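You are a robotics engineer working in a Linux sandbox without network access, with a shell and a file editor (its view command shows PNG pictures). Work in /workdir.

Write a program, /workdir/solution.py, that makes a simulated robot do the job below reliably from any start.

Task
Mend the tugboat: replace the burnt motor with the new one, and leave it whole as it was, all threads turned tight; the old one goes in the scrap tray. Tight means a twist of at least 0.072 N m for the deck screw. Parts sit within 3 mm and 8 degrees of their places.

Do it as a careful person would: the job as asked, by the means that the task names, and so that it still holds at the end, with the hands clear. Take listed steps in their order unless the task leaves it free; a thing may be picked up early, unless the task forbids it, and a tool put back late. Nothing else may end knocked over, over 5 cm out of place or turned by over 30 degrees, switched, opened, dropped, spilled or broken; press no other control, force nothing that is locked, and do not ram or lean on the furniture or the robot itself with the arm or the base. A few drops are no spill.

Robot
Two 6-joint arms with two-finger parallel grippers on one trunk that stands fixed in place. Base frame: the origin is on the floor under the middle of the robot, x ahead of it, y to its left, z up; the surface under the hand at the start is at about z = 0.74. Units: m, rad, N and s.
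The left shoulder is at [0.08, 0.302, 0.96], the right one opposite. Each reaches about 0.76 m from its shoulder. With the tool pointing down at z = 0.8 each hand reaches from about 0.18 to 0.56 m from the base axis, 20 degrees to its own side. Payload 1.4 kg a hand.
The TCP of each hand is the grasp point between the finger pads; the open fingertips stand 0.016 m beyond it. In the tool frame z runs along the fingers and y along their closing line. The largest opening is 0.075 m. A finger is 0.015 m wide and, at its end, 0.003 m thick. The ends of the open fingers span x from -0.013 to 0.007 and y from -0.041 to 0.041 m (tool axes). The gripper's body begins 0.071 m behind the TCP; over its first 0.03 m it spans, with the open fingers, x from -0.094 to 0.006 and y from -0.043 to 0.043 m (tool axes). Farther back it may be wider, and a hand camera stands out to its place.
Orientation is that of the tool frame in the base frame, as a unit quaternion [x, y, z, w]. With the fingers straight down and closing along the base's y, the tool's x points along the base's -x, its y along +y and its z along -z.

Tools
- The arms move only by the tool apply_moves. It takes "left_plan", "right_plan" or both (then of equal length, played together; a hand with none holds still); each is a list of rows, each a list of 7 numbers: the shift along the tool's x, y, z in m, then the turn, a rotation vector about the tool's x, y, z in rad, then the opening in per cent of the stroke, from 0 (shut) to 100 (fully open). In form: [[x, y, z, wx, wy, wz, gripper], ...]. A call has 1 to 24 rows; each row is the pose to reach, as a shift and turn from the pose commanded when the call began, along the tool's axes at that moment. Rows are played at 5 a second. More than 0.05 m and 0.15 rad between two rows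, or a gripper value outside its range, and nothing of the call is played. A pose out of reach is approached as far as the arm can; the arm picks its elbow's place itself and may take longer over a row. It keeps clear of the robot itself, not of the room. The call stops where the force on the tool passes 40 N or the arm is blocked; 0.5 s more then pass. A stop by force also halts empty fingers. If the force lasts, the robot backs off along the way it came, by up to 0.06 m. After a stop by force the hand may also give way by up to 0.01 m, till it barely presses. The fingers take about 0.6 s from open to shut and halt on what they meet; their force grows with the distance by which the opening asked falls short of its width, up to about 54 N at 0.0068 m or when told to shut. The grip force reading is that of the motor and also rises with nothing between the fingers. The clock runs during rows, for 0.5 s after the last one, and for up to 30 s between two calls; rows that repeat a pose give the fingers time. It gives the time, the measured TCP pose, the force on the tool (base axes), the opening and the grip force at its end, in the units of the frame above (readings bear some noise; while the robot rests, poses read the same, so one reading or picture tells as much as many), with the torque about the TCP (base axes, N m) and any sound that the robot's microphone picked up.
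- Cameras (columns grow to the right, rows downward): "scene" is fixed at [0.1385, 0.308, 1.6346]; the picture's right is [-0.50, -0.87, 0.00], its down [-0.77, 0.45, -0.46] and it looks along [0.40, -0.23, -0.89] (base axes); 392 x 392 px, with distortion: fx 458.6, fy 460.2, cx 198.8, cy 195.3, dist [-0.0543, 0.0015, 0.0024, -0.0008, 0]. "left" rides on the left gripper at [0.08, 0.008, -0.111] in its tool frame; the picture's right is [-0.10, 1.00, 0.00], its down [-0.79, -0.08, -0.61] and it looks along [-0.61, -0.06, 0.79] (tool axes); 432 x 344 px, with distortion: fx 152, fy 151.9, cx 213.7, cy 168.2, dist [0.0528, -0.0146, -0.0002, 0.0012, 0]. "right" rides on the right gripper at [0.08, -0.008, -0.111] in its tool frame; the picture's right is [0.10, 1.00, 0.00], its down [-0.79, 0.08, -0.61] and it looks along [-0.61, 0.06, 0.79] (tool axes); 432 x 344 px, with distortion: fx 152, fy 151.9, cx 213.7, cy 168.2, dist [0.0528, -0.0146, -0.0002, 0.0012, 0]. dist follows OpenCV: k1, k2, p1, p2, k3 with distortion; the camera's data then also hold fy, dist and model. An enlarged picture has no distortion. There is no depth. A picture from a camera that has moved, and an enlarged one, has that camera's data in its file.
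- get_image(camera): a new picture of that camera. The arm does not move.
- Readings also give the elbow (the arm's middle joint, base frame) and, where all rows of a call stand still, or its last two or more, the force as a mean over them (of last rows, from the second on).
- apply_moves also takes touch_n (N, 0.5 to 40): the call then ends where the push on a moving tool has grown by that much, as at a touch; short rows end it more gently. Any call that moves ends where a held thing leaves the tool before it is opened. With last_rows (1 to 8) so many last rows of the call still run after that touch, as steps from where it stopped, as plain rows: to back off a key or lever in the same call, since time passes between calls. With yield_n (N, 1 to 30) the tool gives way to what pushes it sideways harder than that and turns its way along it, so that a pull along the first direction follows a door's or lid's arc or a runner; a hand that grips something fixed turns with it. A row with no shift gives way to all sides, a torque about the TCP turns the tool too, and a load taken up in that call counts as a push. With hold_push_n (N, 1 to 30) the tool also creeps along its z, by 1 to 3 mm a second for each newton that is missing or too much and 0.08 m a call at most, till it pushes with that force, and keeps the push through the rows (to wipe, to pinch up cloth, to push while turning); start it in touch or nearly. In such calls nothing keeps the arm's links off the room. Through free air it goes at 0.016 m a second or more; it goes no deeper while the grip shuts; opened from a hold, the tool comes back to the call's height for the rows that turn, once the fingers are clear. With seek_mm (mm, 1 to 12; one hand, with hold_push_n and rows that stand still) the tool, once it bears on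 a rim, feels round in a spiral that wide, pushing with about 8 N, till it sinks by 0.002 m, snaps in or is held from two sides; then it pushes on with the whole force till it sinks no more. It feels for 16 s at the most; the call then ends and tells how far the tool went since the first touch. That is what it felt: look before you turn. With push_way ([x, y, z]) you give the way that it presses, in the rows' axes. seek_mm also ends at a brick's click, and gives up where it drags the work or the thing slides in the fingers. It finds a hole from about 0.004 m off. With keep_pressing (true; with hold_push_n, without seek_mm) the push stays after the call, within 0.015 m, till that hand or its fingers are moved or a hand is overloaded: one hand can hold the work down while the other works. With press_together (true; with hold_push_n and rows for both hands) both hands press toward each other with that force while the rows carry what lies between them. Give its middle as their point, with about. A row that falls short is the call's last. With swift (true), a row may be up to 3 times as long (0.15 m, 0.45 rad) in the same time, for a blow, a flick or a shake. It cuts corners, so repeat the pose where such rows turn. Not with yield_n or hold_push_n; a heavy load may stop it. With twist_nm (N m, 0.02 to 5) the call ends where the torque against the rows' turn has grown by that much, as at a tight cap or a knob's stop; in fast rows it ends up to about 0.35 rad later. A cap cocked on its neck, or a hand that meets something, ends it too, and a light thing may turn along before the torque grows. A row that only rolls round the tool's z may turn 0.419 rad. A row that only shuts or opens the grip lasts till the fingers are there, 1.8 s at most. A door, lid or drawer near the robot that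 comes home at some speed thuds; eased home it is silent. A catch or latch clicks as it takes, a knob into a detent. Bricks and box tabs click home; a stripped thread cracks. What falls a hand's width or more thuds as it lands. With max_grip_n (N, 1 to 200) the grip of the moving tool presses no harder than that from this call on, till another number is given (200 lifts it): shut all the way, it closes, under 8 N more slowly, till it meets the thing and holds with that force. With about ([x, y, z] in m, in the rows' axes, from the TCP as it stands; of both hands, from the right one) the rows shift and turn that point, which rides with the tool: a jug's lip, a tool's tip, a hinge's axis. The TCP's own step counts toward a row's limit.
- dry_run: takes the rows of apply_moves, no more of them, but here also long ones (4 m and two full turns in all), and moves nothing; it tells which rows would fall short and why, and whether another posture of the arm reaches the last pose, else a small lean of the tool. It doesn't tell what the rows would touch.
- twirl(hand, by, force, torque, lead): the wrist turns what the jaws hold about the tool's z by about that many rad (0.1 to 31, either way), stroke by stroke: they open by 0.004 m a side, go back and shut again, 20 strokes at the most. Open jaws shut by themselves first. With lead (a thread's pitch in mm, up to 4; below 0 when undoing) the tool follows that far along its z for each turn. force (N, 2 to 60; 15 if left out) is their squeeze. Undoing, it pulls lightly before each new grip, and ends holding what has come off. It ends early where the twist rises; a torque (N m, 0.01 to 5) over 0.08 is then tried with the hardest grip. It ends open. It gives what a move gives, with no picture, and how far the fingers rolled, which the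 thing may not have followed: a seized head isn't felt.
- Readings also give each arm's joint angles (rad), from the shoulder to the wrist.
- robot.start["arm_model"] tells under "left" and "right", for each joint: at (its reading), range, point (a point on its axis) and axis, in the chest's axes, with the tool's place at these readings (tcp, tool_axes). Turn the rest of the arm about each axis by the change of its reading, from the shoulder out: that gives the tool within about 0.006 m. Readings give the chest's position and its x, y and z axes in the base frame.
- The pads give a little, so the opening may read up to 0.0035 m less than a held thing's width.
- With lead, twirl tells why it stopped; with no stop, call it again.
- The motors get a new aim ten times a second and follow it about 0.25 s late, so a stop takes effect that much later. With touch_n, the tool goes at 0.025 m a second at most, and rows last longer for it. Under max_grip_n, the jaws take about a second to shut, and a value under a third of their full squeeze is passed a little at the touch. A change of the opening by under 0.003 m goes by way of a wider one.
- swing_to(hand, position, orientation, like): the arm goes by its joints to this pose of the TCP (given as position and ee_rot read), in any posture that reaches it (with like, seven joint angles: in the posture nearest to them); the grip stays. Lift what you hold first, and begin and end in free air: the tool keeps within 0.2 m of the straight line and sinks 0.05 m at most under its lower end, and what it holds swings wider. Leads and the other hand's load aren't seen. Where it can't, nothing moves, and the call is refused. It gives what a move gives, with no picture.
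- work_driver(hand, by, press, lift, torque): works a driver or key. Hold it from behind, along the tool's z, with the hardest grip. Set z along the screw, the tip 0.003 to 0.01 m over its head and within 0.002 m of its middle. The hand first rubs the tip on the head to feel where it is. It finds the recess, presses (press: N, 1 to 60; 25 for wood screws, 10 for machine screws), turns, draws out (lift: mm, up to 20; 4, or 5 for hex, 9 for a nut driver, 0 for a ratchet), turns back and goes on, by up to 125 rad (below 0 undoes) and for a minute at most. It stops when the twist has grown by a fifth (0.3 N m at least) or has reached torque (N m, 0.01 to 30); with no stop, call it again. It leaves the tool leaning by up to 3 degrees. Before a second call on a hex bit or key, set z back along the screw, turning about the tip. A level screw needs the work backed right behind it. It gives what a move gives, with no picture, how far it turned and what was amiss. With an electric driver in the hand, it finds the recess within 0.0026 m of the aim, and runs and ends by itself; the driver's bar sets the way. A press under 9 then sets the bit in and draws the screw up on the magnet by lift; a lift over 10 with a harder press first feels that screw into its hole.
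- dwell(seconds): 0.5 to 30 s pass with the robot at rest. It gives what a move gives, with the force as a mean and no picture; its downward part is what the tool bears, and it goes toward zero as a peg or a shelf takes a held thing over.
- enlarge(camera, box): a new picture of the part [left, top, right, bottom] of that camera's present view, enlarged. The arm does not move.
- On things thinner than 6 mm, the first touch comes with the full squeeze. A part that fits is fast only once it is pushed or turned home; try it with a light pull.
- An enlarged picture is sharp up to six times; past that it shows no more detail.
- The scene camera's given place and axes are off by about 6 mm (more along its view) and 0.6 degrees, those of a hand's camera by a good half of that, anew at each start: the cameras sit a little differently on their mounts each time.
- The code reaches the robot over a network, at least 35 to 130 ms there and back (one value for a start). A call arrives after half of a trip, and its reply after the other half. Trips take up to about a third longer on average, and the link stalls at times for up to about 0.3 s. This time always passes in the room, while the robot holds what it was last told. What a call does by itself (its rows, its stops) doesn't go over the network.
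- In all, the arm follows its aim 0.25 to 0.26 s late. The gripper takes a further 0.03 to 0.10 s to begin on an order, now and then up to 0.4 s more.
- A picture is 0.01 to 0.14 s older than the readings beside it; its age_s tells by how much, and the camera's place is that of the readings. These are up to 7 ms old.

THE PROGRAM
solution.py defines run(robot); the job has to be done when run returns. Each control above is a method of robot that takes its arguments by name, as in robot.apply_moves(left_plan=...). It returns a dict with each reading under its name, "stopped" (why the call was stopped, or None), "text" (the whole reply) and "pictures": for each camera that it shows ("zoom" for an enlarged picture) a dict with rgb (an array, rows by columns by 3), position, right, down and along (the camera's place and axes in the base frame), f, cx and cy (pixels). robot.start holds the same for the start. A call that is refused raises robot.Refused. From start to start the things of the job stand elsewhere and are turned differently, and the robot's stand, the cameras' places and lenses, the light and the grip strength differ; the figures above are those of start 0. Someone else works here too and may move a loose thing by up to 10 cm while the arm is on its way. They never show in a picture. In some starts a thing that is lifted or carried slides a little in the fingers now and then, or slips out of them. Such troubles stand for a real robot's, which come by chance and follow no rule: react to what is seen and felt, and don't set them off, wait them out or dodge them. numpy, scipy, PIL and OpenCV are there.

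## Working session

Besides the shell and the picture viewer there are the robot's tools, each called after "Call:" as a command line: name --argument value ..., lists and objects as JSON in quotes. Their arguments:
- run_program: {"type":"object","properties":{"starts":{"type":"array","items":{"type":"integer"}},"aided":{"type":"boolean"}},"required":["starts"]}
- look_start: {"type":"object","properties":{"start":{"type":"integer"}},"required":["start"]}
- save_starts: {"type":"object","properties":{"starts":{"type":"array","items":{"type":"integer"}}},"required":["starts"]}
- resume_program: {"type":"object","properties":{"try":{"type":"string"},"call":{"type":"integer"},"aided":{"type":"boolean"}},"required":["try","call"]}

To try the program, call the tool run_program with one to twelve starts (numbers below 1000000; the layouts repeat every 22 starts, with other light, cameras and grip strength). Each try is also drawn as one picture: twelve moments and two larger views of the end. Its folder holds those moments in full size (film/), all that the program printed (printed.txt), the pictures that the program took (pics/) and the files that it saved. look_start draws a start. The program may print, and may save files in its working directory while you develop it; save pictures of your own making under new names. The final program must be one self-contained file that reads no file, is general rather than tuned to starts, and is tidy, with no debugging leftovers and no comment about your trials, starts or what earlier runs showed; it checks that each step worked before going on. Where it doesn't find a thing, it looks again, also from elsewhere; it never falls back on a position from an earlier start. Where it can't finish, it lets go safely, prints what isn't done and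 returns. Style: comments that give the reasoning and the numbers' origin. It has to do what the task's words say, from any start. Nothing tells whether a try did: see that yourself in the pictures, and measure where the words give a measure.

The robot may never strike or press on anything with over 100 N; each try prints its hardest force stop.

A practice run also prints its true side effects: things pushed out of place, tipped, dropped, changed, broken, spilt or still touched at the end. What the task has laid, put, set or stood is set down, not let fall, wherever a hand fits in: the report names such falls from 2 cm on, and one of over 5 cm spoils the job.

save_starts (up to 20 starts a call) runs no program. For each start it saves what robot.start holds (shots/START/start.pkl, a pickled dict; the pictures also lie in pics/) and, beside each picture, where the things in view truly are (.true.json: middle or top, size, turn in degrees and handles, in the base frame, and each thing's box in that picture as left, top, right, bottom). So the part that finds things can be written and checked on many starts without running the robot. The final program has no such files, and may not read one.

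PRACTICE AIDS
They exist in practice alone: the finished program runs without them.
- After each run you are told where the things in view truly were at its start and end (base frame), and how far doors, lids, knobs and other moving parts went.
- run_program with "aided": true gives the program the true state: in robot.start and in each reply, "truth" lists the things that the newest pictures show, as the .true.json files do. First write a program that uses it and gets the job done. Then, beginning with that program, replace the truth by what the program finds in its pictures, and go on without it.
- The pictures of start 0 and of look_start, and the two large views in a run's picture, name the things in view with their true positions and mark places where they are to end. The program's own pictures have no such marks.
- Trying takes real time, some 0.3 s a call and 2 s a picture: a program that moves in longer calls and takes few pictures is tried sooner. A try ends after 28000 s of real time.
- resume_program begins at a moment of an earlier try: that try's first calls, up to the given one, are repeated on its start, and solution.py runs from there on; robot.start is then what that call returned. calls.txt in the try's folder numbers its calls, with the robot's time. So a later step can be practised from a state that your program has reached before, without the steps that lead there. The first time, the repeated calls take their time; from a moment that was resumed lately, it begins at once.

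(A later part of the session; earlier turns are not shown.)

```bash
cd /workdir; ls; ls dev dev/src; wc -l dev/src/*; cat dev/build.sh; cat dev/src/a_geometry.py dev/src/b_shapes.py
```

```text
dev
pics
runs
shots
solution.py
start0
dev:
__pycache__
a.png
build.sh
dbg.py
devrun.py
fin.pkl
hand.py
lib.py
m0.png
m1.png
models.py
mont.py
offline.py
plan_test.py
reach.py
shape.py
src
t.py
tools.py
tug.py
vis.py

dev/src:
a_geometry.py
b_shapes.py
c_vision.py
d_arm.py
e_bench.py
f_parts.py
g_job.py
  111 dev/src/a_geometry.py
  178 dev/src/b_shapes.py
  207 dev/src/c_vision.py
  273 dev/src/d_arm.py
  267 dev/src/e_bench.py
  334 dev/src/f_parts.py
  186 dev/src/g_job.py
 1556 total
#!/bin/bash
cd /workdir/dev; cat src/[a-z]_*.py > tug.py; python3 -m pyflakes tug.py 2>/dev/null; awk 'length>120{print "long line " NR}' tug.py
"""Replace the burnt motor of the toy tugboat.

The left hand does the work and the right one holds the hull down while snap fits are pulled. The screwdriver stays
where it is: upright it would need the hand some 0.2 m above the boat, where the arm does not reach that far, and the
screw heads stand proud enough for the fingers. The loosened screws stay in their holes and travel with the deck.

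Lengths are in mm. Places are given in the stand's frame: origin on the table under the middle of the boat, y towards
the stern, z up. The joint readings are several mm and degrees off, so each hand keeps measuring its true pose by
fitting the edges of the stand and the boat in its own pictures. The parts' sizes were measured in such pictures.
"""
from collections import namedtuple
from itertools import product

import cv2
import numpy as np
from scipy.interpolate import CubicSpline
from scipy.optimize import least_squares
from scipy.spatial import ConvexHull
from scipy.spatial.transform import Rotation


class Failed(Exception):
    """A step could not be done; the text says what is wrong."""


class Slipped(Failed):
    """A part has left the fingers."""


# ---------------------------------------------------------------------------------------------------------- geometry

UP = np.array([0., 0., 1.])
TIP = np.array([0., 0., 15.5])  # middle of the fingertips' ends, in the tool frame


def unit(v):
    return v / (np.linalg.norm(v, axis=-1, keepdims=True) + 1e-12)


def rot(v):
    return cv2.Rodrigues(np.asarray(v, float))[0]


def rotvec(R):
    return Rotation.from_matrix(R[:3, :3]).as_rotvec()


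def pose(p=(0, 0, 0), R=np.eye(3)):
    T = np.eye(4)
    T[:3, :3], T[:3, 3] = R, p
    return T


def level(x=0., y=0., z=0., yaw=0.):
    """Pose of an upright thing; yaw in degrees."""
    return pose((x, y, z), rot(UP * np.radians(yaw)))


def heading(T):
    """Yaw of an upright thing, in degrees."""
    return np.degrees(np.arctan2(T[1, 0], T[0, 0]))


def inv(T):
    return pose(-T[:3, :3].T @ T[:3, 3], T[:3, :3].T)


def apply(T, points):
    return np.asarray(points, float) @ T[:3, :3].T + T[:3, 3]


def raised(T, dz):
    return level(z=dz) @ T


def difference(A, B):
    """Shift and turn that take pose A to pose B, in the axes that both are given in."""
    return np.r_[B[:3, 3] - A[:3, 3], rotvec(B[:3, :3] @ A[:3, :3].T)]


def nudged(T, change):
    return pose(T[:3, 3] + change[:3], rot(change[3:]) @ T[:3, :3])


def between(A, B, step, turn=0.1):
    """Poses on the straight way from A (left out) to B, at most step mm and turn rad apart."""
    change = difference(A, B)
    n = int(np.ceil(max(1e-6, np.linalg.norm(change[:3]) / step, np.linalg.norm(change[3:]) / turn)))
    return [nudged(A, change * k / n) for k in range(1, n + 1)]


def down(yaw=0., pitch=0., roll=0.):
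    """Tool axes with the fingers down, in degrees. At yaw 0 they close along y and the camera is on the robot's side.

    Pitch leans the hand towards its camera and keeps the pads upright; roll leans it along the closing line.
    """
    yaw, pitch, roll = np.radians([yaw, pitch, roll])
    return rot(UP * yaw) @ np.diag([-1., 1., -1.]) @ rot([0, -pitch, 0]) @ rot([roll, 0, 0])


def tool_at(place, R, point=TIP):
    """The tool pose with axes R that puts a point of the tool at this place."""
    return pose(np.asarray(place, float) - R @ point, R)


def miss(A, B):
    """How far apart two poses are, in mm and degrees."""
    change = difference(A, B)
    return np.linalg.norm(change[:3]), np.degrees(np.linalg.norm(change[3:]))


# ------------------------------------------------------------------------------------------------ shapes of the parts
# An edge point is a row of 12 numbers: its place, the direction along the edge, the direction out of the part, and
# weights on red, green and blue whose sum drops from the part to what lies beside it.

WOOD, METAL, WHITE, GREY_ON_RED = (1, -.3, 0), (-.5, -.5, 1), (0, 0, 1), (-1, .5, .5)
BLUE, YELLOW, DARK, GREY_ON_GREEN = (-1, -.3, .8), (.5, .7, -1), (-.4, -.6, -.2), (1.2, -1.3, .7)


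def edge(places, along, out, colour):
    return np.hstack([np.broadcast_to(np.asarray(a, float), np.shape(places)) for a in (places, along, out, colour)])


def loop(corners, step):
    """Evenly spaced points round a closed polygon, and the direction of the side that each lies on."""
    sides = np.roll(corners, -1, 0) - corners
    ends = np.cumsum(np.linalg.norm(sides, axis=1))
    n = max(8, int(ends[-1] / step))
    s = (np.arange(n) + .5) / n * ends[-1]
    k = np.searchsorted(ends, s)
    along = unit(sides[k])
    return corners[k] + sides[k] - along * (ends[k] - s)[:, None], along


def contour(corners, colour, step=3., inward=False):
    """Edge round a level polygon, given anticlockwise."""
    places, along = loop(corners, step)
    return edge(places, along, np.cross(along, UP) * (-1 if inward else 1), colour)


def circle(x, y, z, radius, n=24):
    a = np.arange(n) * 2 * np.pi / n
    return np.c_[x + radius * np.cos(a), y + radius * np.sin(a), np.full(n, z)]


def oblong(half_x, half_y, z):
    return np.array([[half_x, -half_y, z], [half_x, half_y, z], [-half_x, half_y, z], [-half_x, -half_y, z]], float)


def rounded(half_x, half_y, z, radius):
    arcs = circle(0, 0, z, radius, 20) @ rot(UP * np.pi / 20)
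    return arcs + np.sign(arcs) * [half_x - radius, half_y - radius, 0]


def box(xs, ys, zs):
    return np.array(list(product(xs, ys, zs)), float)


def post(x, y, radius, bottom, top):
    return np.r_[circle(x, y, bottom, radius), circle(x, y, top, radius)]


def gunwale(z, offset=0.):
    """The boat's outline seen from above: the middle of its 2.4 mm wide rim, moved outward by offset."""
    y = [-88, -84.5, -75.5, -65.5, -55, -48, -40, -30, 0, 30, 55, 65.5, 70.5, 75.5, 80.5, 84.5, 86.5, 88]
    x = [0, 5.1, 11.6, 17.8, 23.5, 26, 27.6, 28.5, 29.1, 29.1, 28.8, 27.9, 26.7, 24, 19.1, 13.6, 9.1, 0]
    knots = np.c_[x + [-a for a in x[-2::-1]], y + y[-2::-1]]
    s = np.r_[0, np.cumsum(np.linalg.norm(np.diff(knots, axis=0), axis=1))]
    spline = CubicSpline(s, knots, bc_type='periodic')
    s = np.linspace(0, s[-1], 96, endpoint=False)
    return np.c_[spline(s) + offset * unit(spline(s, 1))[:, ::-1] * [1, -1], np.full(len(s), z)]


class Solid:
    """A convex piece of a part. It hides what is behind it; given a colour, its silhouette counts as an edge."""

    def __init__(self, corners, colour=None, step=1.5):
        hull = ConvexHull(corners)
        self.corners, self.planes = corners[hull.vertices], np.unique(hull.equations.round(3), axis=0)
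        self.colour, self.step = colour, step

    def crossing(self, points, eye, grow):
        """Where the lines from the points (0) to the eye (1) enter the solid, and whether they meet it at all."""
        slope = (eye - points) @ self.planes[:, :3].T + 1e-9
        s = (grow - points @ self.planes[:, :3].T - self.planes[:, 3]) / slope
        enter = np.where(slope < 0, s, -np.inf).max(1)
        return enter, enter < np.where(slope > 0, s, np.inf).min(1)

    def silhouette(self, eye):
        rays = self.corners - eye
        axes = np.linalg.svd(rays.mean(0)[None])[2]
        picture = 1000 * rays @ axes[1:].T / (rays @ axes[:1].T)
        places, along = loop(self.corners[cv2.convexHull(picture.astype('f4'), returnPoints=False)[:, 0]], self.step)
        out = unit(np.cross(along, places - eye))
        out *= np.sign(((places - self.corners.mean(0)) * out).sum(1))[:, None]
        return edge(places, along, out, self.colour)


class Shape:
    def __init__(self, edges=(), solids=()):
        self.fixed, self.solids = np.vstack([np.zeros((0, 12)), *edges]), list(solids)
        self.corners = np.vstack([self.fixed[:, :3]] + [s.corners for s in self.solids])

    def edges(self, eye):
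        found = [self.fixed]
        for solid in self.solids:
            if solid.colour:
                e = solid.silhouette(eye)
                for other in self.solids:  # where two pieces of one colour overlap, no edge shows
                    if other is not solid and other.colour == solid.colour:
                        e = e[~other.crossing(e[:, :3] + .8 * e[:, 6:9], eye, 0)[1]]
                found.append(e)
        return np.vstack(found)

    def hides(self, points, eye, grow):
        hidden = np.zeros(len(points), bool)
        for solid in self.solids:
            enter, met = solid.crossing(points, eye, grow)
            hidden |= met & (enter > 0) & (enter < 1)
        return hidden


def motor_shape(new):
    """Origin in the middle of the body, shaft along y: a 20 mm can with flats 15 mm apart, a cap and a coupling.

    The burnt motor is dark all over. The new one's round sides mirror the mat, so only its top and white ends count.
    """
    def along_y(section, *ys):
        return np.vstack([np.c_[section[:, 0], np.full(len(section), y), section[:, 1]] for y in ys])
    section = circle(0, 0, 0, 9.8, 36).clip([-10, -7.5, 0], [10, 7.5, 0])
    top, ends = contour(oblong(6.6, 10.5, 7.5) + (0, 2, 0), GREY_ON_GREEN, 1.5), WHITE if new else None
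    return Shape([top[top[:, 1] > -8]] if new else [],
                 [Solid(along_y(section, -12.5, -8.5), ends), Solid(along_y(circle(0, 0, 0, 2.5), 16, 24.5), ends, 1.),
                  Solid(along_y(section, -12.5, 12.5), None if new else (-1, -.6, 0))])


def hand_shape(gap):
    """The fingers, gap apart, and the gripper's body, in the tool frame."""
    def line(a, b, out, n, start, end):
        return edge(a + np.linspace(start, end, n)[:, None] * (b - a), unit(b - a), out, DARK)
    edges, solids = [], [Solid(box((-94, 8), (-gap / 2 - 32, gap / 2 + 32), (-110, -48)))]
    for side in (1, -1):
        back, front = (np.array(p) * [1, side, 1] + [0, side * gap / 2, 0] for p in (
            [[6, 2.8, 15.5], [6, 7.6, -11.3], [6, 12.8, -24], [6, 30, -50]],
            [[6, 0, 15.5], [-6.4, 0, 15.5], [-26.9, .5, -9], [-70, 0, -50], [6, 0, -50]]))
        edges += [line(back[0], back[1], (0, side, 0), 14, .1, .9), line(back[1], back[2], (0, side, 0), 14, .1, 1),
                  line(front[0], back[0], UP, 4, .3, .6), line(front[0], front[1], (0, -side, 0), 8, .25, .85),
                  line(front[1], front[2], (0, -side, 0), 14, .15, 1)]
        solids.append(Solid(np.r_[back[[0, 1, 3]], front]))
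    return Shape(edges, solids)


def hand_points(gap):
    """The corners of the fingers, the gripper's body, the camera and the wrist, in the tool frame."""
    fingers = [(x, side * (gap / 2 + thick * k), z) for k in (0, 1) for side in (1, -1) for x, thick, z in (
        (6, 3, 15.5), (-6, 3, 15.5), (6, 5, 3), (-16, 5, 3), (6, 8, -10), (-27, 8, -10), (6, 15, -30),
        (-38, 11, -20), (-49, 15, -30), (-60, 22, -40), (6, 30, -50), (-70, 30, -50))]
    return np.r_[fingers, box(np.linspace(-100, 12, 5), np.linspace(-50, 50, 5), (-66, -110)),
                 box((60, 80, 100), (-24, 0, 24), (-102, -135)), box((-95, 10), (-50, 50), (-170, -240))]


SCREWS = {'aft': (9, 70), 'fore': (-5, -35)}
FUNNEL = (0, 22)
STAND = Shape([contour(oblong(42, 116, 8), WOOD, 4)]
              + [contour(circle(x, y, 8.5, 3.4), METAL, 1.7) for x, y in product((-34, 34), (-109, 109))],
              [Solid(box((-42, 42), (-116, 116), (0, 8)))])
HULL_BODY = Solid(np.r_[gunwale(48, 1.2)[::3], gunwale(8)[::3] * [.9, .87, 1]])
CLOSED_HULL = Shape(solids=[HULL_BODY])
OPEN_HULL = Shape([contour(gunwale(48, -1.2), GREY_ON_RED, 4, inward=True)]
                  + [contour(circle(x, y, 48, 5.4), (0, 1, -.5), 2) for x, y in SCREWS.values()],
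                  [HULL_BODY, Solid(post(0, -12, 2.5, 48, 63))])
# The other parts have their origins on their undersides; HOME says where these lie in the hull.
DECK = Shape([contour(gunwale(12, 1.2), WHITE, 5), contour(gunwale(12, -1.2), WHITE, 5, inward=True)],
             [Solid(np.r_[gunwale(4, 1.2)[::3], gunwale(7, 1.2)[::3]]), Solid(box((-20, 20), (-50, 50), (0, 4))),
              Solid(post(*FUNNEL, 10, 7, 34)), Solid(post(*FUNNEL, 10, 34, 42), (-1, 0, 0), 2)])
WHEELHOUSE = Shape(solids=[Solid(box((-20, 20), (-27, 27), (31.5, 33)), BLUE, 2.5),
                           Solid(box((-18, 18), (-25, 25), (0, 31)))])
CLIP = Shape(solids=[Solid(box(xs, (-5, 5), zs), YELLOW)
                     for xs, zs in (((-13.4, 13.4), (15.5, 18)), ((-13.4, -10.6), (0, 16)), ((10.6, 13.4), (0, 16)))])
NEW_MOTOR, BURNT_MOTOR = motor_shape(True), motor_shape(False)
SCREW_CAP = Shape(solids=[Solid(np.r_[circle(0, 0, -1.4, 4.4), circle(0, 0, 0, 3.5)], METAL, 1.)])
TRAY = Shape(solids=[Solid(np.r_[rounded(60.5, 50.5, 24.5, 19), rounded(50, 42, 0, 15)], (.6, -1.2, .3), 4)])
TRAY_FLOOR = oblong(48, 38, 4)
SHAPES = {'deck': DECK, 'wheelhouse': WHEELHOUSE, 'clip': CLIP, 'new motor': NEW_MOTOR, 'burnt motor': BURNT_MOTOR,
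          'scrap tray': TRAY}
HOME = {'deck': level(0, 0, 44), 'wheelhouse': level(0, -22, 51), 'clip': level(0, 30, 24),
        'new motor': level(0, 28.5, 31.5), 'burnt motor': level(0, 28.5, 31.5)}
```

```bash
cd /workdir; cat dev/src/c_vision.py
```

```text
# ------------------------------------------------------------------------------------------------------------ vision

class Body:
    """A shape at a pose, with how far (3 x mm, 3 x rad, in its own axes) a fit may expect it to be from there."""

    def __init__(self, shape, T, spread=0., riders=()):
        self.shape, self.T, self.expected = shape, T.copy(), T.copy()
        self.spread = np.maximum(np.broadcast_to(spread, 6), 1e-6)
        self.riders = [(shape, np.eye(4)), *riders]  # further shapes that are fixed to this one
        self.seen = self.matched = 0

    def edges(self, eye):
        found = []
        for shape, T in self.riders:
            e = shape.edges(apply(inv(self.T @ T), eye))
            found.append(np.c_[apply(T, e[:, :3]), e[:, 3:6] @ T[:3, :3].T, e[:, 6:9] @ T[:3, :3].T, e[:, 9:]])
        return np.vstack(found)

    def hides(self, points, eye, grow):
        back = [(shape, inv(self.T @ T)) for shape, T in self.riders]
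        return np.any([shape.hides(apply(T, points), apply(T, eye), grow) for shape, T in back], axis=0)

    @property
    def share(self):
        """The share of its edge points in view that the last fit laid on colour steps."""
        return self.matched / max(self.seen, 20)


class View:
    """An undistorted picture, its camera's pose, and the bodies that may hide parts of what is fitted in it."""
    PAD = 160  # px; room for the widest slide, turn and zoom together

    def __init__(self, picture, camera, screens=()):
        self.rgb, self.f, self.centre = picture['rgb'], picture['f'], np.array([picture['cx'], picture['cy']])
        self.smooth = cv2.GaussianBlur(self.rgb.astype('f4'), (0, 0), .8)
        self.camera, self.screens, self.maps = camera.copy(), list(screens), {}

    def pixels(self, points):
        c = apply(inv(self.camera), points)
        return self.centre + self.f * c[..., :2] / np.maximum(c[..., 2:], 1)

    def rays(self, pixels):
        return unit(np.insert((np.asarray(pixels, float) - self.centre) / self.f, 2, 1, -1) @ self.camera[:3, :3].T)

    def on_level(self, pixels, z):
        rays = self.rays(pixels)
        return self.camera[:3, 3] + rays * (z - self.camera[2, 3]) / rays[..., 2:]

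    def shows(self, points, bodies=(), grow=-.7):
        u = self.pixels(points)
        shown = (u > 2).all(1) & (u < np.array(self.rgb.shape[1::-1]) - 3).all(1)
        for body in (*bodies, *self.screens):
            shown[shown] = ~body.hides(points[shown], self.camera[:3, 3], grow if body in bodies else max(grow, 1.))
        return shown

    def sample(self, pixels):
        return cv2.remap(self.smooth, pixels.astype('f4'), None, cv2.INTER_LINEAR, borderMode=cv2.BORDER_REPLICATE)

    def outline(self, body, bodies):
        """A body's visible edge points (in its own frame), with their pixels, outward normals and colour weights."""
        e = body.edges(self.camera[:3, 3])
        e = e[self.shows(apply(body.T, e[:, :3]), bodies)]
        u, along, out = (self.pixels(apply(body.T, e[:, :3] + .1 * d)) for d in (0, e[:, 3:6], e[:, 6:9]))
        normal = unit(along - u)[:, ::-1] * [-1, 1]
        return e[:, :3], u, normal * np.where((normal * (out - u)).sum(1) < 0, -1, 1)[:, None], e[:, 9:]

    def matches(self, body, bodies, span):
        """For each edge point the pixel of the nearest clear colour step, and a weight (0 if there is none)."""
        points, u, normal, colour = self.outline(body, bodies)
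        if not len(u):
            return points, u, normal, np.zeros(0)
        across = u[:, None] + np.arange(-span - 3, span + 4)[:, None] * normal[:, None]
        profile = np.mean([self.sample(across + a * normal[:, None, ::-1] * [-1, 1]) for a in (-1, 0, 1)], axis=0)
        f = (profile * colour[:, None]).sum(2)
        step = (f[:, :-4] + 2 * f[:, 1:-3] - 2 * f[:, 3:-1] - f[:, 4:]) / 3
        step /= 60 + .5 * np.percentile(profile.max(2), 75, axis=1)[:, None]  # alike in dim and in bright light
        s, mid, i = np.arange(-span, span + 1), step[:, 1:-1], np.arange(len(u))
        peaks = (mid >= step[:, :-2]) & (mid > step[:, 2:]) & (mid > .05)  # weaker steps are grain or soft shadows
        merit = np.where(peaks, np.sqrt(np.abs(mid)) * np.exp(-.5 * (s / (.8 * span)) ** 2), 0)
        k = merit.argmax(1)
        a, b, c = step[i, k], step[i, k + 1], step[i, k + 2]
        offset = s[k] + np.clip(.5 * (a - c) / np.minimum(a - 2 * b + c, -1e-9), -.5, .5)
        return points, u + normal * offset[:, None], normal, np.where(merit[i, k] > 0, np.clip(b / .15, 0, 1), 0)

    def step_map(self, colour, sector, stride):
        """The picture's steps in one colour and one of 16 directions, widened to the stride and padded for sliding."""
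        key = (*colour, sector, stride)
        if key not in self.maps:
            f, angle = (self.smooth @ colour).astype('f4'), sector * np.pi / 8
            step = -(np.cos(angle) * cv2.Sobel(f, -1, 1, 0) + np.sin(angle) * cv2.Sobel(f, -1, 0, 1)) / 3
            step = (step / (60 + .5 * cv2.blur(self.smooth.max(2), (9, 9))) - .02).clip(0, .15).astype('f4')
            step = cv2.GaussianBlur(cv2.dilate(step, np.ones((stride | 1, stride | 1), 'u1')), (0, 0), .5 + stride / 3)
            self.maps[key] = np.pad(step, self.PAD)
        return self.maps[key]

    def slide(self, bodies, reach, turns=(0,), zooms=(0,)):
        """Slide (by up to reach px), turn and scale the bodies' edges to where most of them lie on colour steps.

        Returns the score, the edge points, their best pixels and the scale.
        """
        found = [self.outline(body, bodies) for body in bodies]
        points = np.vstack([apply(body.T, f[0]) for body, f in zip(bodies, found)])
        u, normal, colour = (np.vstack([f[k] for f in found]) for k in (1, 2, 3))
        best = (0, points, u, 1)
        if len(u) < 10:
            return best
        stride = int(np.clip(reach / 12, 2, 5))
        reach, arm = int(min(reach, 80) / stride) * stride, u - u.mean(0)
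        sectors = np.round(np.arctan2(normal[:, 1], normal[:, 0]) * 8 / np.pi).astype(int) % 16
        maps = [self.step_map(c, sector, stride) for c, sector in zip(colour, sectors)]
        for turn, zoom in product(turns, zooms):
            moved = u + zoom * arm + np.radians(turn) * arm[:, ::-1] * [-1, 1]
            score = sum(m[y - reach:y + reach + 1:stride, x - reach:x + reach + 1:stride]
                        for m, (x, y) in zip(maps, np.round(moved).astype(int) + self.PAD)) / len(u)
            if score.max() > best[0]:
                shift = np.array(np.unravel_index(score.argmax(), score.shape))[::-1] * stride - reach
                best = (score.max(), points, moved + shift, 1 + zoom)
        return best

    def swing_camera(self, bodies, reach, **search):
        """Rough alignment that puts the error down to the camera."""
        score, points, pixels, scale = self.slide(bodies, reach, **search)
        if score:
            self.camera[:3, 3] += (self.camera[:3, 3] - points.mean(0)) * (1 / scale - 1)
            turn = Rotation.align_vectors(unit(points - self.camera[:3, 3]), self.rays(pixels))[0]
            self.camera[:3, :3] = turn.as_matrix() @ self.camera[:3, :3]

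    def place_body(self, body, reach, yaws=(0,)):
        """Rough alignment that moves a body over the table, by up to reach mm, and turns it by one of the yaws."""
        start, best = body.T, (0, body.T)
        reach *= self.f / np.linalg.norm(start[:3, 3] - self.camera[:3, 3])
        for yaw in yaws:
            body.T = start @ level(yaw=yaw)
            score, points, pixels, _ = self.slide([body], reach)
            if score > best[0]:
                best = (score, pose((self.on_level(pixels, points[:, 2:]) - points).mean(0)) @ body.T)
        body.T = body.expected = best[1]

    def fit(self, bodies, prior=None, pivot=None, expected=None, spans=(8, 5, 3, 2, 2)):
        """Move the bodies and the camera until the edges lie on the picture's colour steps (robust Gauss-Newton).

        The camera is taken to be off from the expected pose by a shift of the pivot and a turn about it, with the
        covariance prior; without one it is held. Returns that shift and turn, and their covariance after the fit.
        """
        prior = np.eye(6) * 1e-12 if prior is None else prior
        expected = self.camera if expected is None else expected
        mount = pose(expected[:3, 3] if pivot is None else pivot)
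        lever = inv(mount) @ expected
        change = difference(mount, self.camera @ inv(lever))
        scale = np.concatenate([np.sqrt(np.diag(prior))] + [body.spread for body in bodies])
        stiffness = np.diag(1 / scale ** 2)
        stiffness[:6, :6] = np.linalg.inv(prior)
        for span in spans:
            found = [self.matches(body, bodies, span) for body in bodies]
            for tolerance in np.maximum(1.2, span * np.array([1, .7, .5, .4])):
                offsets = [difference(np.eye(4), inv(body.expected) @ body.T) for body in bodies]
                H, pull = stiffness.copy(), -stiffness @ np.concatenate([change] + offsets)
                for k, (body, (local, goal, normal, weight)) in enumerate(zip(bodies, found), 1):
                    points = apply(body.T, local)
                    c = apply(inv(self.camera), points)
                    error = ((goal - self.pixels(points)) * normal).sum(1)
                    slope = np.c_[normal, -(normal * c[:, :2]).sum(1) / c[:, 2]] * self.f / c[:, 2:]
                    slope = slope @ self.camera[:3, :3].T
                    own = slope @ body.T[:3, :3]
                    J = np.zeros((len(points), len(scale)))
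                    J[:, :6] = -np.c_[slope, np.cross(points - mount[:3, 3] - change[:3], slope)]
                    J[:, 6 * k:6 * k + 6] = np.c_[own, np.cross(local, own)]
                    # Neighbouring points err alike, so each counts as good to 2 px only.
                    w = weight * np.clip(1 - (error / tolerance) ** 2, 0, 1) ** 2 / 2 ** 2
                    H += J.T @ (J * w[:, None])
                    pull += J.T @ (w * error)
                    body.seen, body.matched = len(points), int(((weight > 0) & (np.abs(error) < 1.5)).sum())
                covariance = np.linalg.inv(H * np.outer(scale, scale)) * np.outer(scale, scale)
                move = (covariance @ pull).reshape(-1, 6)
                change = change + move[0]
                self.camera = nudged(mount, change) @ lever
                for body, m in zip(bodies, move[1:]):
                    body.T = body.T @ nudged(np.eye(4), m)
        return change, covariance[:6, :6]


def camera_pose(picture):
    u, _, vt = np.linalg.svd(np.c_[picture['right'], picture['down'], picture['along']])
    return pose(1000 * np.array(picture['position']), u @ vt)


class Lens:
    def __init__(self, link, name):
        picture = link.robot.start['pictures'][name]
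        self.link, self.name, self.pose = link, name, camera_pose(picture)
        self.f, self.centre = picture['f'], np.array([picture['cx'], picture['cy']])
        self.size, self.checked = np.array(picture['rgb'].shape[1::-1], float), False

    def shoot(self, camera, points=None, margin=0., screens=()):
        """An enlarged picture that just holds the points and margin mm round them (without points: all there is)."""
        half, middle = self.size / 2, self.size / 2
        if points is not None:
            c = apply(inv(camera), np.atleast_2d(points))
            depth = np.maximum(c[:, 2:], 30)
            u, pad = self.centre + self.f * c[:, :2] / depth, self.f * margin / depth
            low, high = (u - pad).min(0).clip(0, self.size), (u + pad).max(0).clip(0, self.size)
            half = half * np.clip(((high - low) / self.size).max(), 1 / 6, 1)  # sharp up to six times
            middle = np.clip((low + high) / 2, half, self.size - half)
        reply = self.link.call('enlarge', camera=self.name, box=np.r_[middle - half, middle + half].tolist())
        return View(reply['pictures']['zoom'], camera, screens)
```

```bash
cd /workdir; cat dev/src/d_arm.py
```

```text
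# -------------------------------------------------------------------------------------------------------------- arms

class Link:
    """The robot, its newest readings, and the stand's pose in its base frame."""

    def __init__(self, robot):
        self.robot, self.reading = robot, robot.start
        self.stand = level(480, 100, 740)  # the middle of the table before the robot, until the stand is found

    def call(self, name, **arguments):
        reply = getattr(self.robot, name)(**arguments)
        if 'left_position' in reply:
            self.reading = reply
        return reply


class Chain:
    """An arm's kinematics in the base frame. Of the seven joints listed, the third is a dummy."""
    USED = [0, 1, 3, 4, 5, 6]

    def __init__(self, model, chest):
        self.zero, self.range = np.array(model['at'])[self.USED], np.array(model['range'])[self.USED]
        self.range[2, 0] = .3  # short of a straight elbow, where the arm could not move in and out
        self.points = apply(chest, 1000 * np.array(model['point'])[self.USED])
        self.axes = unit(np.array(model['axis'])[self.USED]) @ chest[:3, :3].T
        axes = Rotation.from_matrix(np.array(model['tool_axes']).T).as_matrix()
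        self.tool = chest @ pose(1000 * np.array(model['tcp']), axes)

    def forward(self, q):
        """The tool's pose and its change per radian of each joint."""
        R, p, points, axes = np.eye(3), np.zeros(3), [], []
        for point, axis, angle in zip(self.points, self.axes, q - self.zero):
            points.append(R @ point + p)
            axes.append(R @ axis)
            R = R @ rot(axis * angle)
            p = points[-1] - R @ point
        T = pose(p, R) @ self.tool
        return T, np.r_[np.cross(axes, T[:3, 3] - points).T, np.transpose(axes)]

    def solve(self, T, q=None):
        """Joint angles for a tool pose, or None if the arm is too short."""
        if q is None:  # elbow up, the shoulder turned to the wrist, and the last joint making up the yaw
            wrist = apply(T, (-44, 0, -170)) - self.points[0]
            swing = -np.arctan2(wrist[1], wrist[0])
            q = np.array([swing, .7, 1.3, 1, 1.57, np.radians(heading(T @ np.diag([-1, 1, -1, 1]))) + swing])
        weight = np.array([.005, .005, .005, 1, 1, 1])
        for _ in range(20):
            F, J = self.forward(q)
            error, J = difference(F, T) * weight, J * weight[:, None]
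            if np.abs(error).max() < 3e-4:
                return (q + np.pi) % (2 * np.pi) - np.pi
            step = np.linalg.solve(J.T @ J + 2e-4 * np.eye(6), J.T @ error)
            q = q + step * min(1, .6 / np.abs(step).max())
            q[2] = max(q[2], .25)
        return None

    def margin(self, q):
        """How far the nearest joint is from its end, in rad."""
        return -1. if q is None else min((q - self.range[:, 0]).min(), (self.range[:, 1] - q).min())


class Arm:
    """One arm with its camera. It takes true tool poses in the stand's frame and makes up for the arm's errors."""
    # Friction keeps each joint this far behind its command (rad), measured on slow moves in free air.
    LAG = np.array([2, 6, 4.5, 10, 11, 11]) * 1e-3
    STIFFNESS = np.array([320, 380, 350, 20, 20, 10])  # N m/rad, measured by pressing on the table
    # What the readings may be off by: the stand's pose (3 x mm, 3 x rad), each joint's zero, and the play of each
    # joint, which changes sides with its motion (rad).
    DOUBT = np.r_[10, 10, 6, .003, .003, .02, .012, .012, .015, .025, .025, .03, .003, .002, .002, .003, .003, .005]
    DRIFT = np.array([2, 1.5, 1.5, 2, 2.5, 3]) * 1e-3  # what that leaves unexplained from one look to the next

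    def __init__(self, link, name):
        self.link, self.name, self.lens = link, name, Lens(link, name)
        start = link.robot.start
        axes = Rotation.from_matrix(np.array(start['chest axes']).T).as_matrix()
        self.chain = Chain(start['arm_model'][name], pose(1000 * np.array(start['chest position']), axes))
        self.eye = inv(self.read) @ self.lens.pose
        self.errors, self.doubt, self.looked_at = np.zeros(18), np.diag(self.DOUBT ** 2), self.q
        self.command, self.planned, self.sides, self.lost = self.read, self.q, np.zeros(6), False
        self.aim, self.opening, self.trim = self.true, 75., np.zeros(3)
        self.load, self.grip = None, None  # the part in the hand (name, pose in the tool frame), and how it is held

    def value(self, key):
        return self.link.reading[f'{self.name}_{key}']

    @property
    def read(self):
        return pose(1000 * np.array(self.value('position')), Rotation.from_quat(self.value('ee_rot')).as_matrix())

    @property
    def q(self):
        return np.array(self.value('joint angles'))[Chain.USED]

    @property
    def gap(self):
        return 1000 * self.value('finger_gap')

    @property
    def true(self):
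        return inv(self.link.stand) @ nudged(self.read, self.effect(self.q) @ self.errors)

    @property
    def astray(self):
        """The way from the fingertips to where they were sent."""
        return apply(self.aim, TIP) - apply(self.true, TIP)

    @property
    def unsure(self):
        """By how many mm the tool's place is in doubt."""
        H = self.effect(self.q)[:3]
        return np.sqrt(np.trace(H @ self.doubt @ H.T))

    def effect(self, q):
        """How each of the errors shifts and turns the tool, in the base frame."""
        T, J = self.chain.forward(q)
        shift = np.eye(6)
        shift[:3, 3:] = np.cross(np.eye(3), T[:3, 3] - self.link.stand[:3, 3]).T
        return np.c_[shift, J, J * self.sides]

    def joints(self, T, q=None):
        """The joint readings at which the tool is truly at T (None if it can't be), and the pose read there."""
        T = read = self.link.stand @ T
        near = self.q if q is None else q
        for _ in range(1 if q is not None else 2):
            read = nudged(T, -self.effect(near) @ self.errors)
            q = self.chain.solve(read, q)
            if q is None:
                break
            near = q
        return q, read

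    def margin(self, *poses):
        """The least joint margin over these poses; none where the wrist would come close to the robot's trunk."""
        worst = 9.
        for T in poses:
            wrist = apply(self.link.stand @ T, (-44, 0, -200))
            worst = min(worst, self.chain.margin(self.joints(T)[0]) if wrist[0] > 170 else -1)
            if worst < 0:
                break
        return worst

    def pose_at(self, q):
        return inv(self.link.stand) @ nudged(self.chain.forward(q)[0], self.effect(q) @ self.errors)

    def follow(self, poses, push=0., free=True, lead=.8, **options):
        """Move through the poses, one a row. Returns the replies' texts.

        Each joint is commanded ahead by lead times its lag, and by as much as it yields when the fingertips press
        down with push N (one number, or one for each pose). A free move ends in the air, so what it misses by tells
        how far the robot's command is from the one kept here.
        """
        rows, size = [], 2.5 if options.get('swift') else 1
        for T, force in zip(poses, np.broadcast_to(push, len(poses))):
            q, read = self.joints(T, self.planned)
            if self.chain.margin(q) < 0:
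                raise Failed(f'the {self.name} arm does not reach')
            self.sides = np.clip(self.sides + 4 * (q - self.planned) / self.LAG, -1, 1)
            self.planned, self.aim, J = q, T, self.chain.forward(q)[1]
            torques = J.T @ np.r_[-UP, np.cross(read[:3, :3] @ TIP, -UP)] * force / 1000
            command = pose(self.trim) @ nudged(read, J @ (lead * self.sides * self.LAG + torques / self.STIFFNESS))
            rows += between(rows[-1] if rows else self.command, command, 48 * size, .147 * size)  # a row's limits
        text = ''
        for k in range(0, len(rows), 24):
            steps = [inv(self.command) @ T for T in rows[k:k + 24]]
            plan = [[*(T[:3, 3] / 1000).tolist(), *rotvec(T).tolist(), self.opening / .75] for T in steps]
            reply = self.link.call('apply_moves', **{self.name + '_plan': plan}, **options)
            text += reply['text'] + '\n'
            self.command = rows[k:k + 24][-1]
            slipped = self.load and self.gap < self.grip.width - 3.5
            if slipped or reply['stopped'] or 'out of reach' in reply['text']:
                self.command, self.planned, self.aim, self.lost = self.read, self.q, self.true, True
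                if slipped:
                    raise Slipped(f'the {self.load[0]} has slipped out of the fingers')
                return text + 'cut short'
        if free and not np.any(push):
            self.command = nudged(self.command, (.9 if self.lost else .2) * difference(read, self.read))
            self.lost = False
        return text

    def press(self, force, start=0.):
        """Press down (below 0: pull up) with about this force in N, from the height at which the tool now is."""
        T = raised(self.aim, -self.astray[2])
        forces = np.linspace(start, force, 2 + int(abs(force - start) / 3))[1:]
        return self.follow([T] * len(forces), forces, free=False, lead=0)

    def move(self, T, step=20., **options):
        return self.follow(between(self.aim, T, step) + [T], **options)

    def creep(self, T, step=3.):
        """Go on to T, making up for most of what the last move missed by (part of that is chance, some 0.5 mm)."""
        self.trim = np.clip(self.trim + .7 * self.link.stand[:3, :3] @ self.astray, -4, 4)
        return self.move(T, step, free=False)

    def jaws(self, opening, force=None):
        """Set the opening in mm. The command stays as it is, so the hand goes on pressing if it was."""
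        self.opening = float(opening)
        plan = [[0, 0, 0, 0, 0, 0, self.opening / .75]] * (3 if force else 2)
        limit = {'max_grip_n': force} if force else {}
        return self.link.call('apply_moves', **{self.name + '_plan': plan}, **limit)['text']

    def screens(self):
        """The hand and its load, as things that stand in the way of a camera."""
        load = [(SHAPES[self.load[0]], self.load[1])] if self.load else []
        return [Body(hand_shape(self.gap), self.true, riders=load)]

    def limbs(self):
        """Upper arm, forearm, wrist and camera stalk as thick beams."""
        shoulder, elbow = apply(inv(self.link.stand), [self.chain.points[1], 1000 * np.array(self.value('elbow'))])
        wrist, palm, camera = apply(self.true, [(-30, 0, -240), (-44, 0, -120), (70, 0, -120)])
        beams = ((shoulder, elbow, 50), (elbow, wrist, 55), (wrist, palm, 60), (palm, camera, 40))
        return Body(Shape(solids=[Solid(np.vstack([end + box(*[(-r, r)] * 3) for end in ends])) for *ends, r in beams]),
                    np.eye(4))

    def outline(self):
        """Points on the hand and its load that would touch something first, in the tool frame."""
        if self.load:
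            return np.r_[hand_points(self.gap), apply(self.load[1], SHAPES[self.load[0]].corners)]
        return hand_points(self.opening)

    def shoot(self, points=None, margin=0., screens=()):
        return self.lens.shoot(self.true @ self.eye, points, margin, [*self.screens(), *screens])

    def calibrate(self):
        """Find where the camera really sits on the hand, from how it sees the fingers at two openings."""
        shots = []
        for opening in (25, 75):
            self.jaws(opening, 200)
            fingers = Body(Shape([hand_shape((self.gap + opening) / 2).fixed]), np.eye(4))
            shots.append((self.lens.shoot(self.eye, box((-25, 6), (-50, 50), (-24, 16)), 4), fingers))
        view, fingers = shots[0]
        view.swing_camera([fingers], 16)
        # The camera's tilt is known better than its place, so the shift found is put down to the place.
        place = TIP + self.eye[:3, :3] @ view.camera[:3, :3].T @ (view.camera[:3, 3] - TIP)
        change = np.r_[place - self.eye[:3, 3], 0, 0, 0]

        def misfit(change):
            errors = [change / [2, 2, 2, .004, .004, .004]]
            for (view, _), (points, goal, normal, weight) in zip(shots, found):
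                view.camera = nudged(self.eye, change)
                errors.append(((goal - view.pixels(points)) * normal).sum(1)[weight > 0])
            return np.concatenate(errors)
        for span in (8, 4, 3):
            for view, _ in shots:
                view.camera = nudged(self.eye, change)
            found = [view.matches(fingers, [], span) for view, fingers in shots]
            change = least_squares(misfit, change, loss='cauchy', f_scale=.6, x_scale=[1, 1, 1] + [1e-3] * 3).x
        self.eye = nudged(self.eye, change)

    def learn(self, view, bodies):
        """Fit a view of this hand's camera and update the errors by it (a Kalman step). False if it fits badly."""
        q, doubt = self.q, self.doubt.copy()
        doubt[6:12, 6:12] += np.diag(self.DRIFT ** 2 + (.008 * (q - self.looked_at)) ** 2)
        H = np.kron(np.eye(2), self.link.stand[:3, :3].T) @ self.effect(q)
        prior, expected, starts = H @ doubt @ H.T, self.true @ self.eye, [body.T for body in bodies]
        for wide in ((True,) if self.unsure > 6 else (False, True)):
            view.camera = expected.copy()
            for body, T in zip(bodies, starts):
                body.T = T
            if wide:
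                view.swing_camera(bodies, min(60, .16 * view.f), turns=range(-6, 7, 2), zooms=np.linspace(-.08, .08, 5))
            else:
                view.swing_camera(bodies, 10)
            change, left = view.fit(bodies, prior, self.true[:3, 3], expected)
            if sum(b.matched for b in bodies) > max(40, .55 * sum(b.seen for b in bodies)):
                gain = doubt @ H.T @ np.linalg.inv(prior)
                self.errors = self.errors + gain @ change
                self.doubt, self.looked_at = doubt - gain @ (prior - left) @ gain.T, q
                self.aim = self.aim @ inv(expected @ inv(self.eye)) @ self.true
                return True
        view.camera = expected
        return False
```

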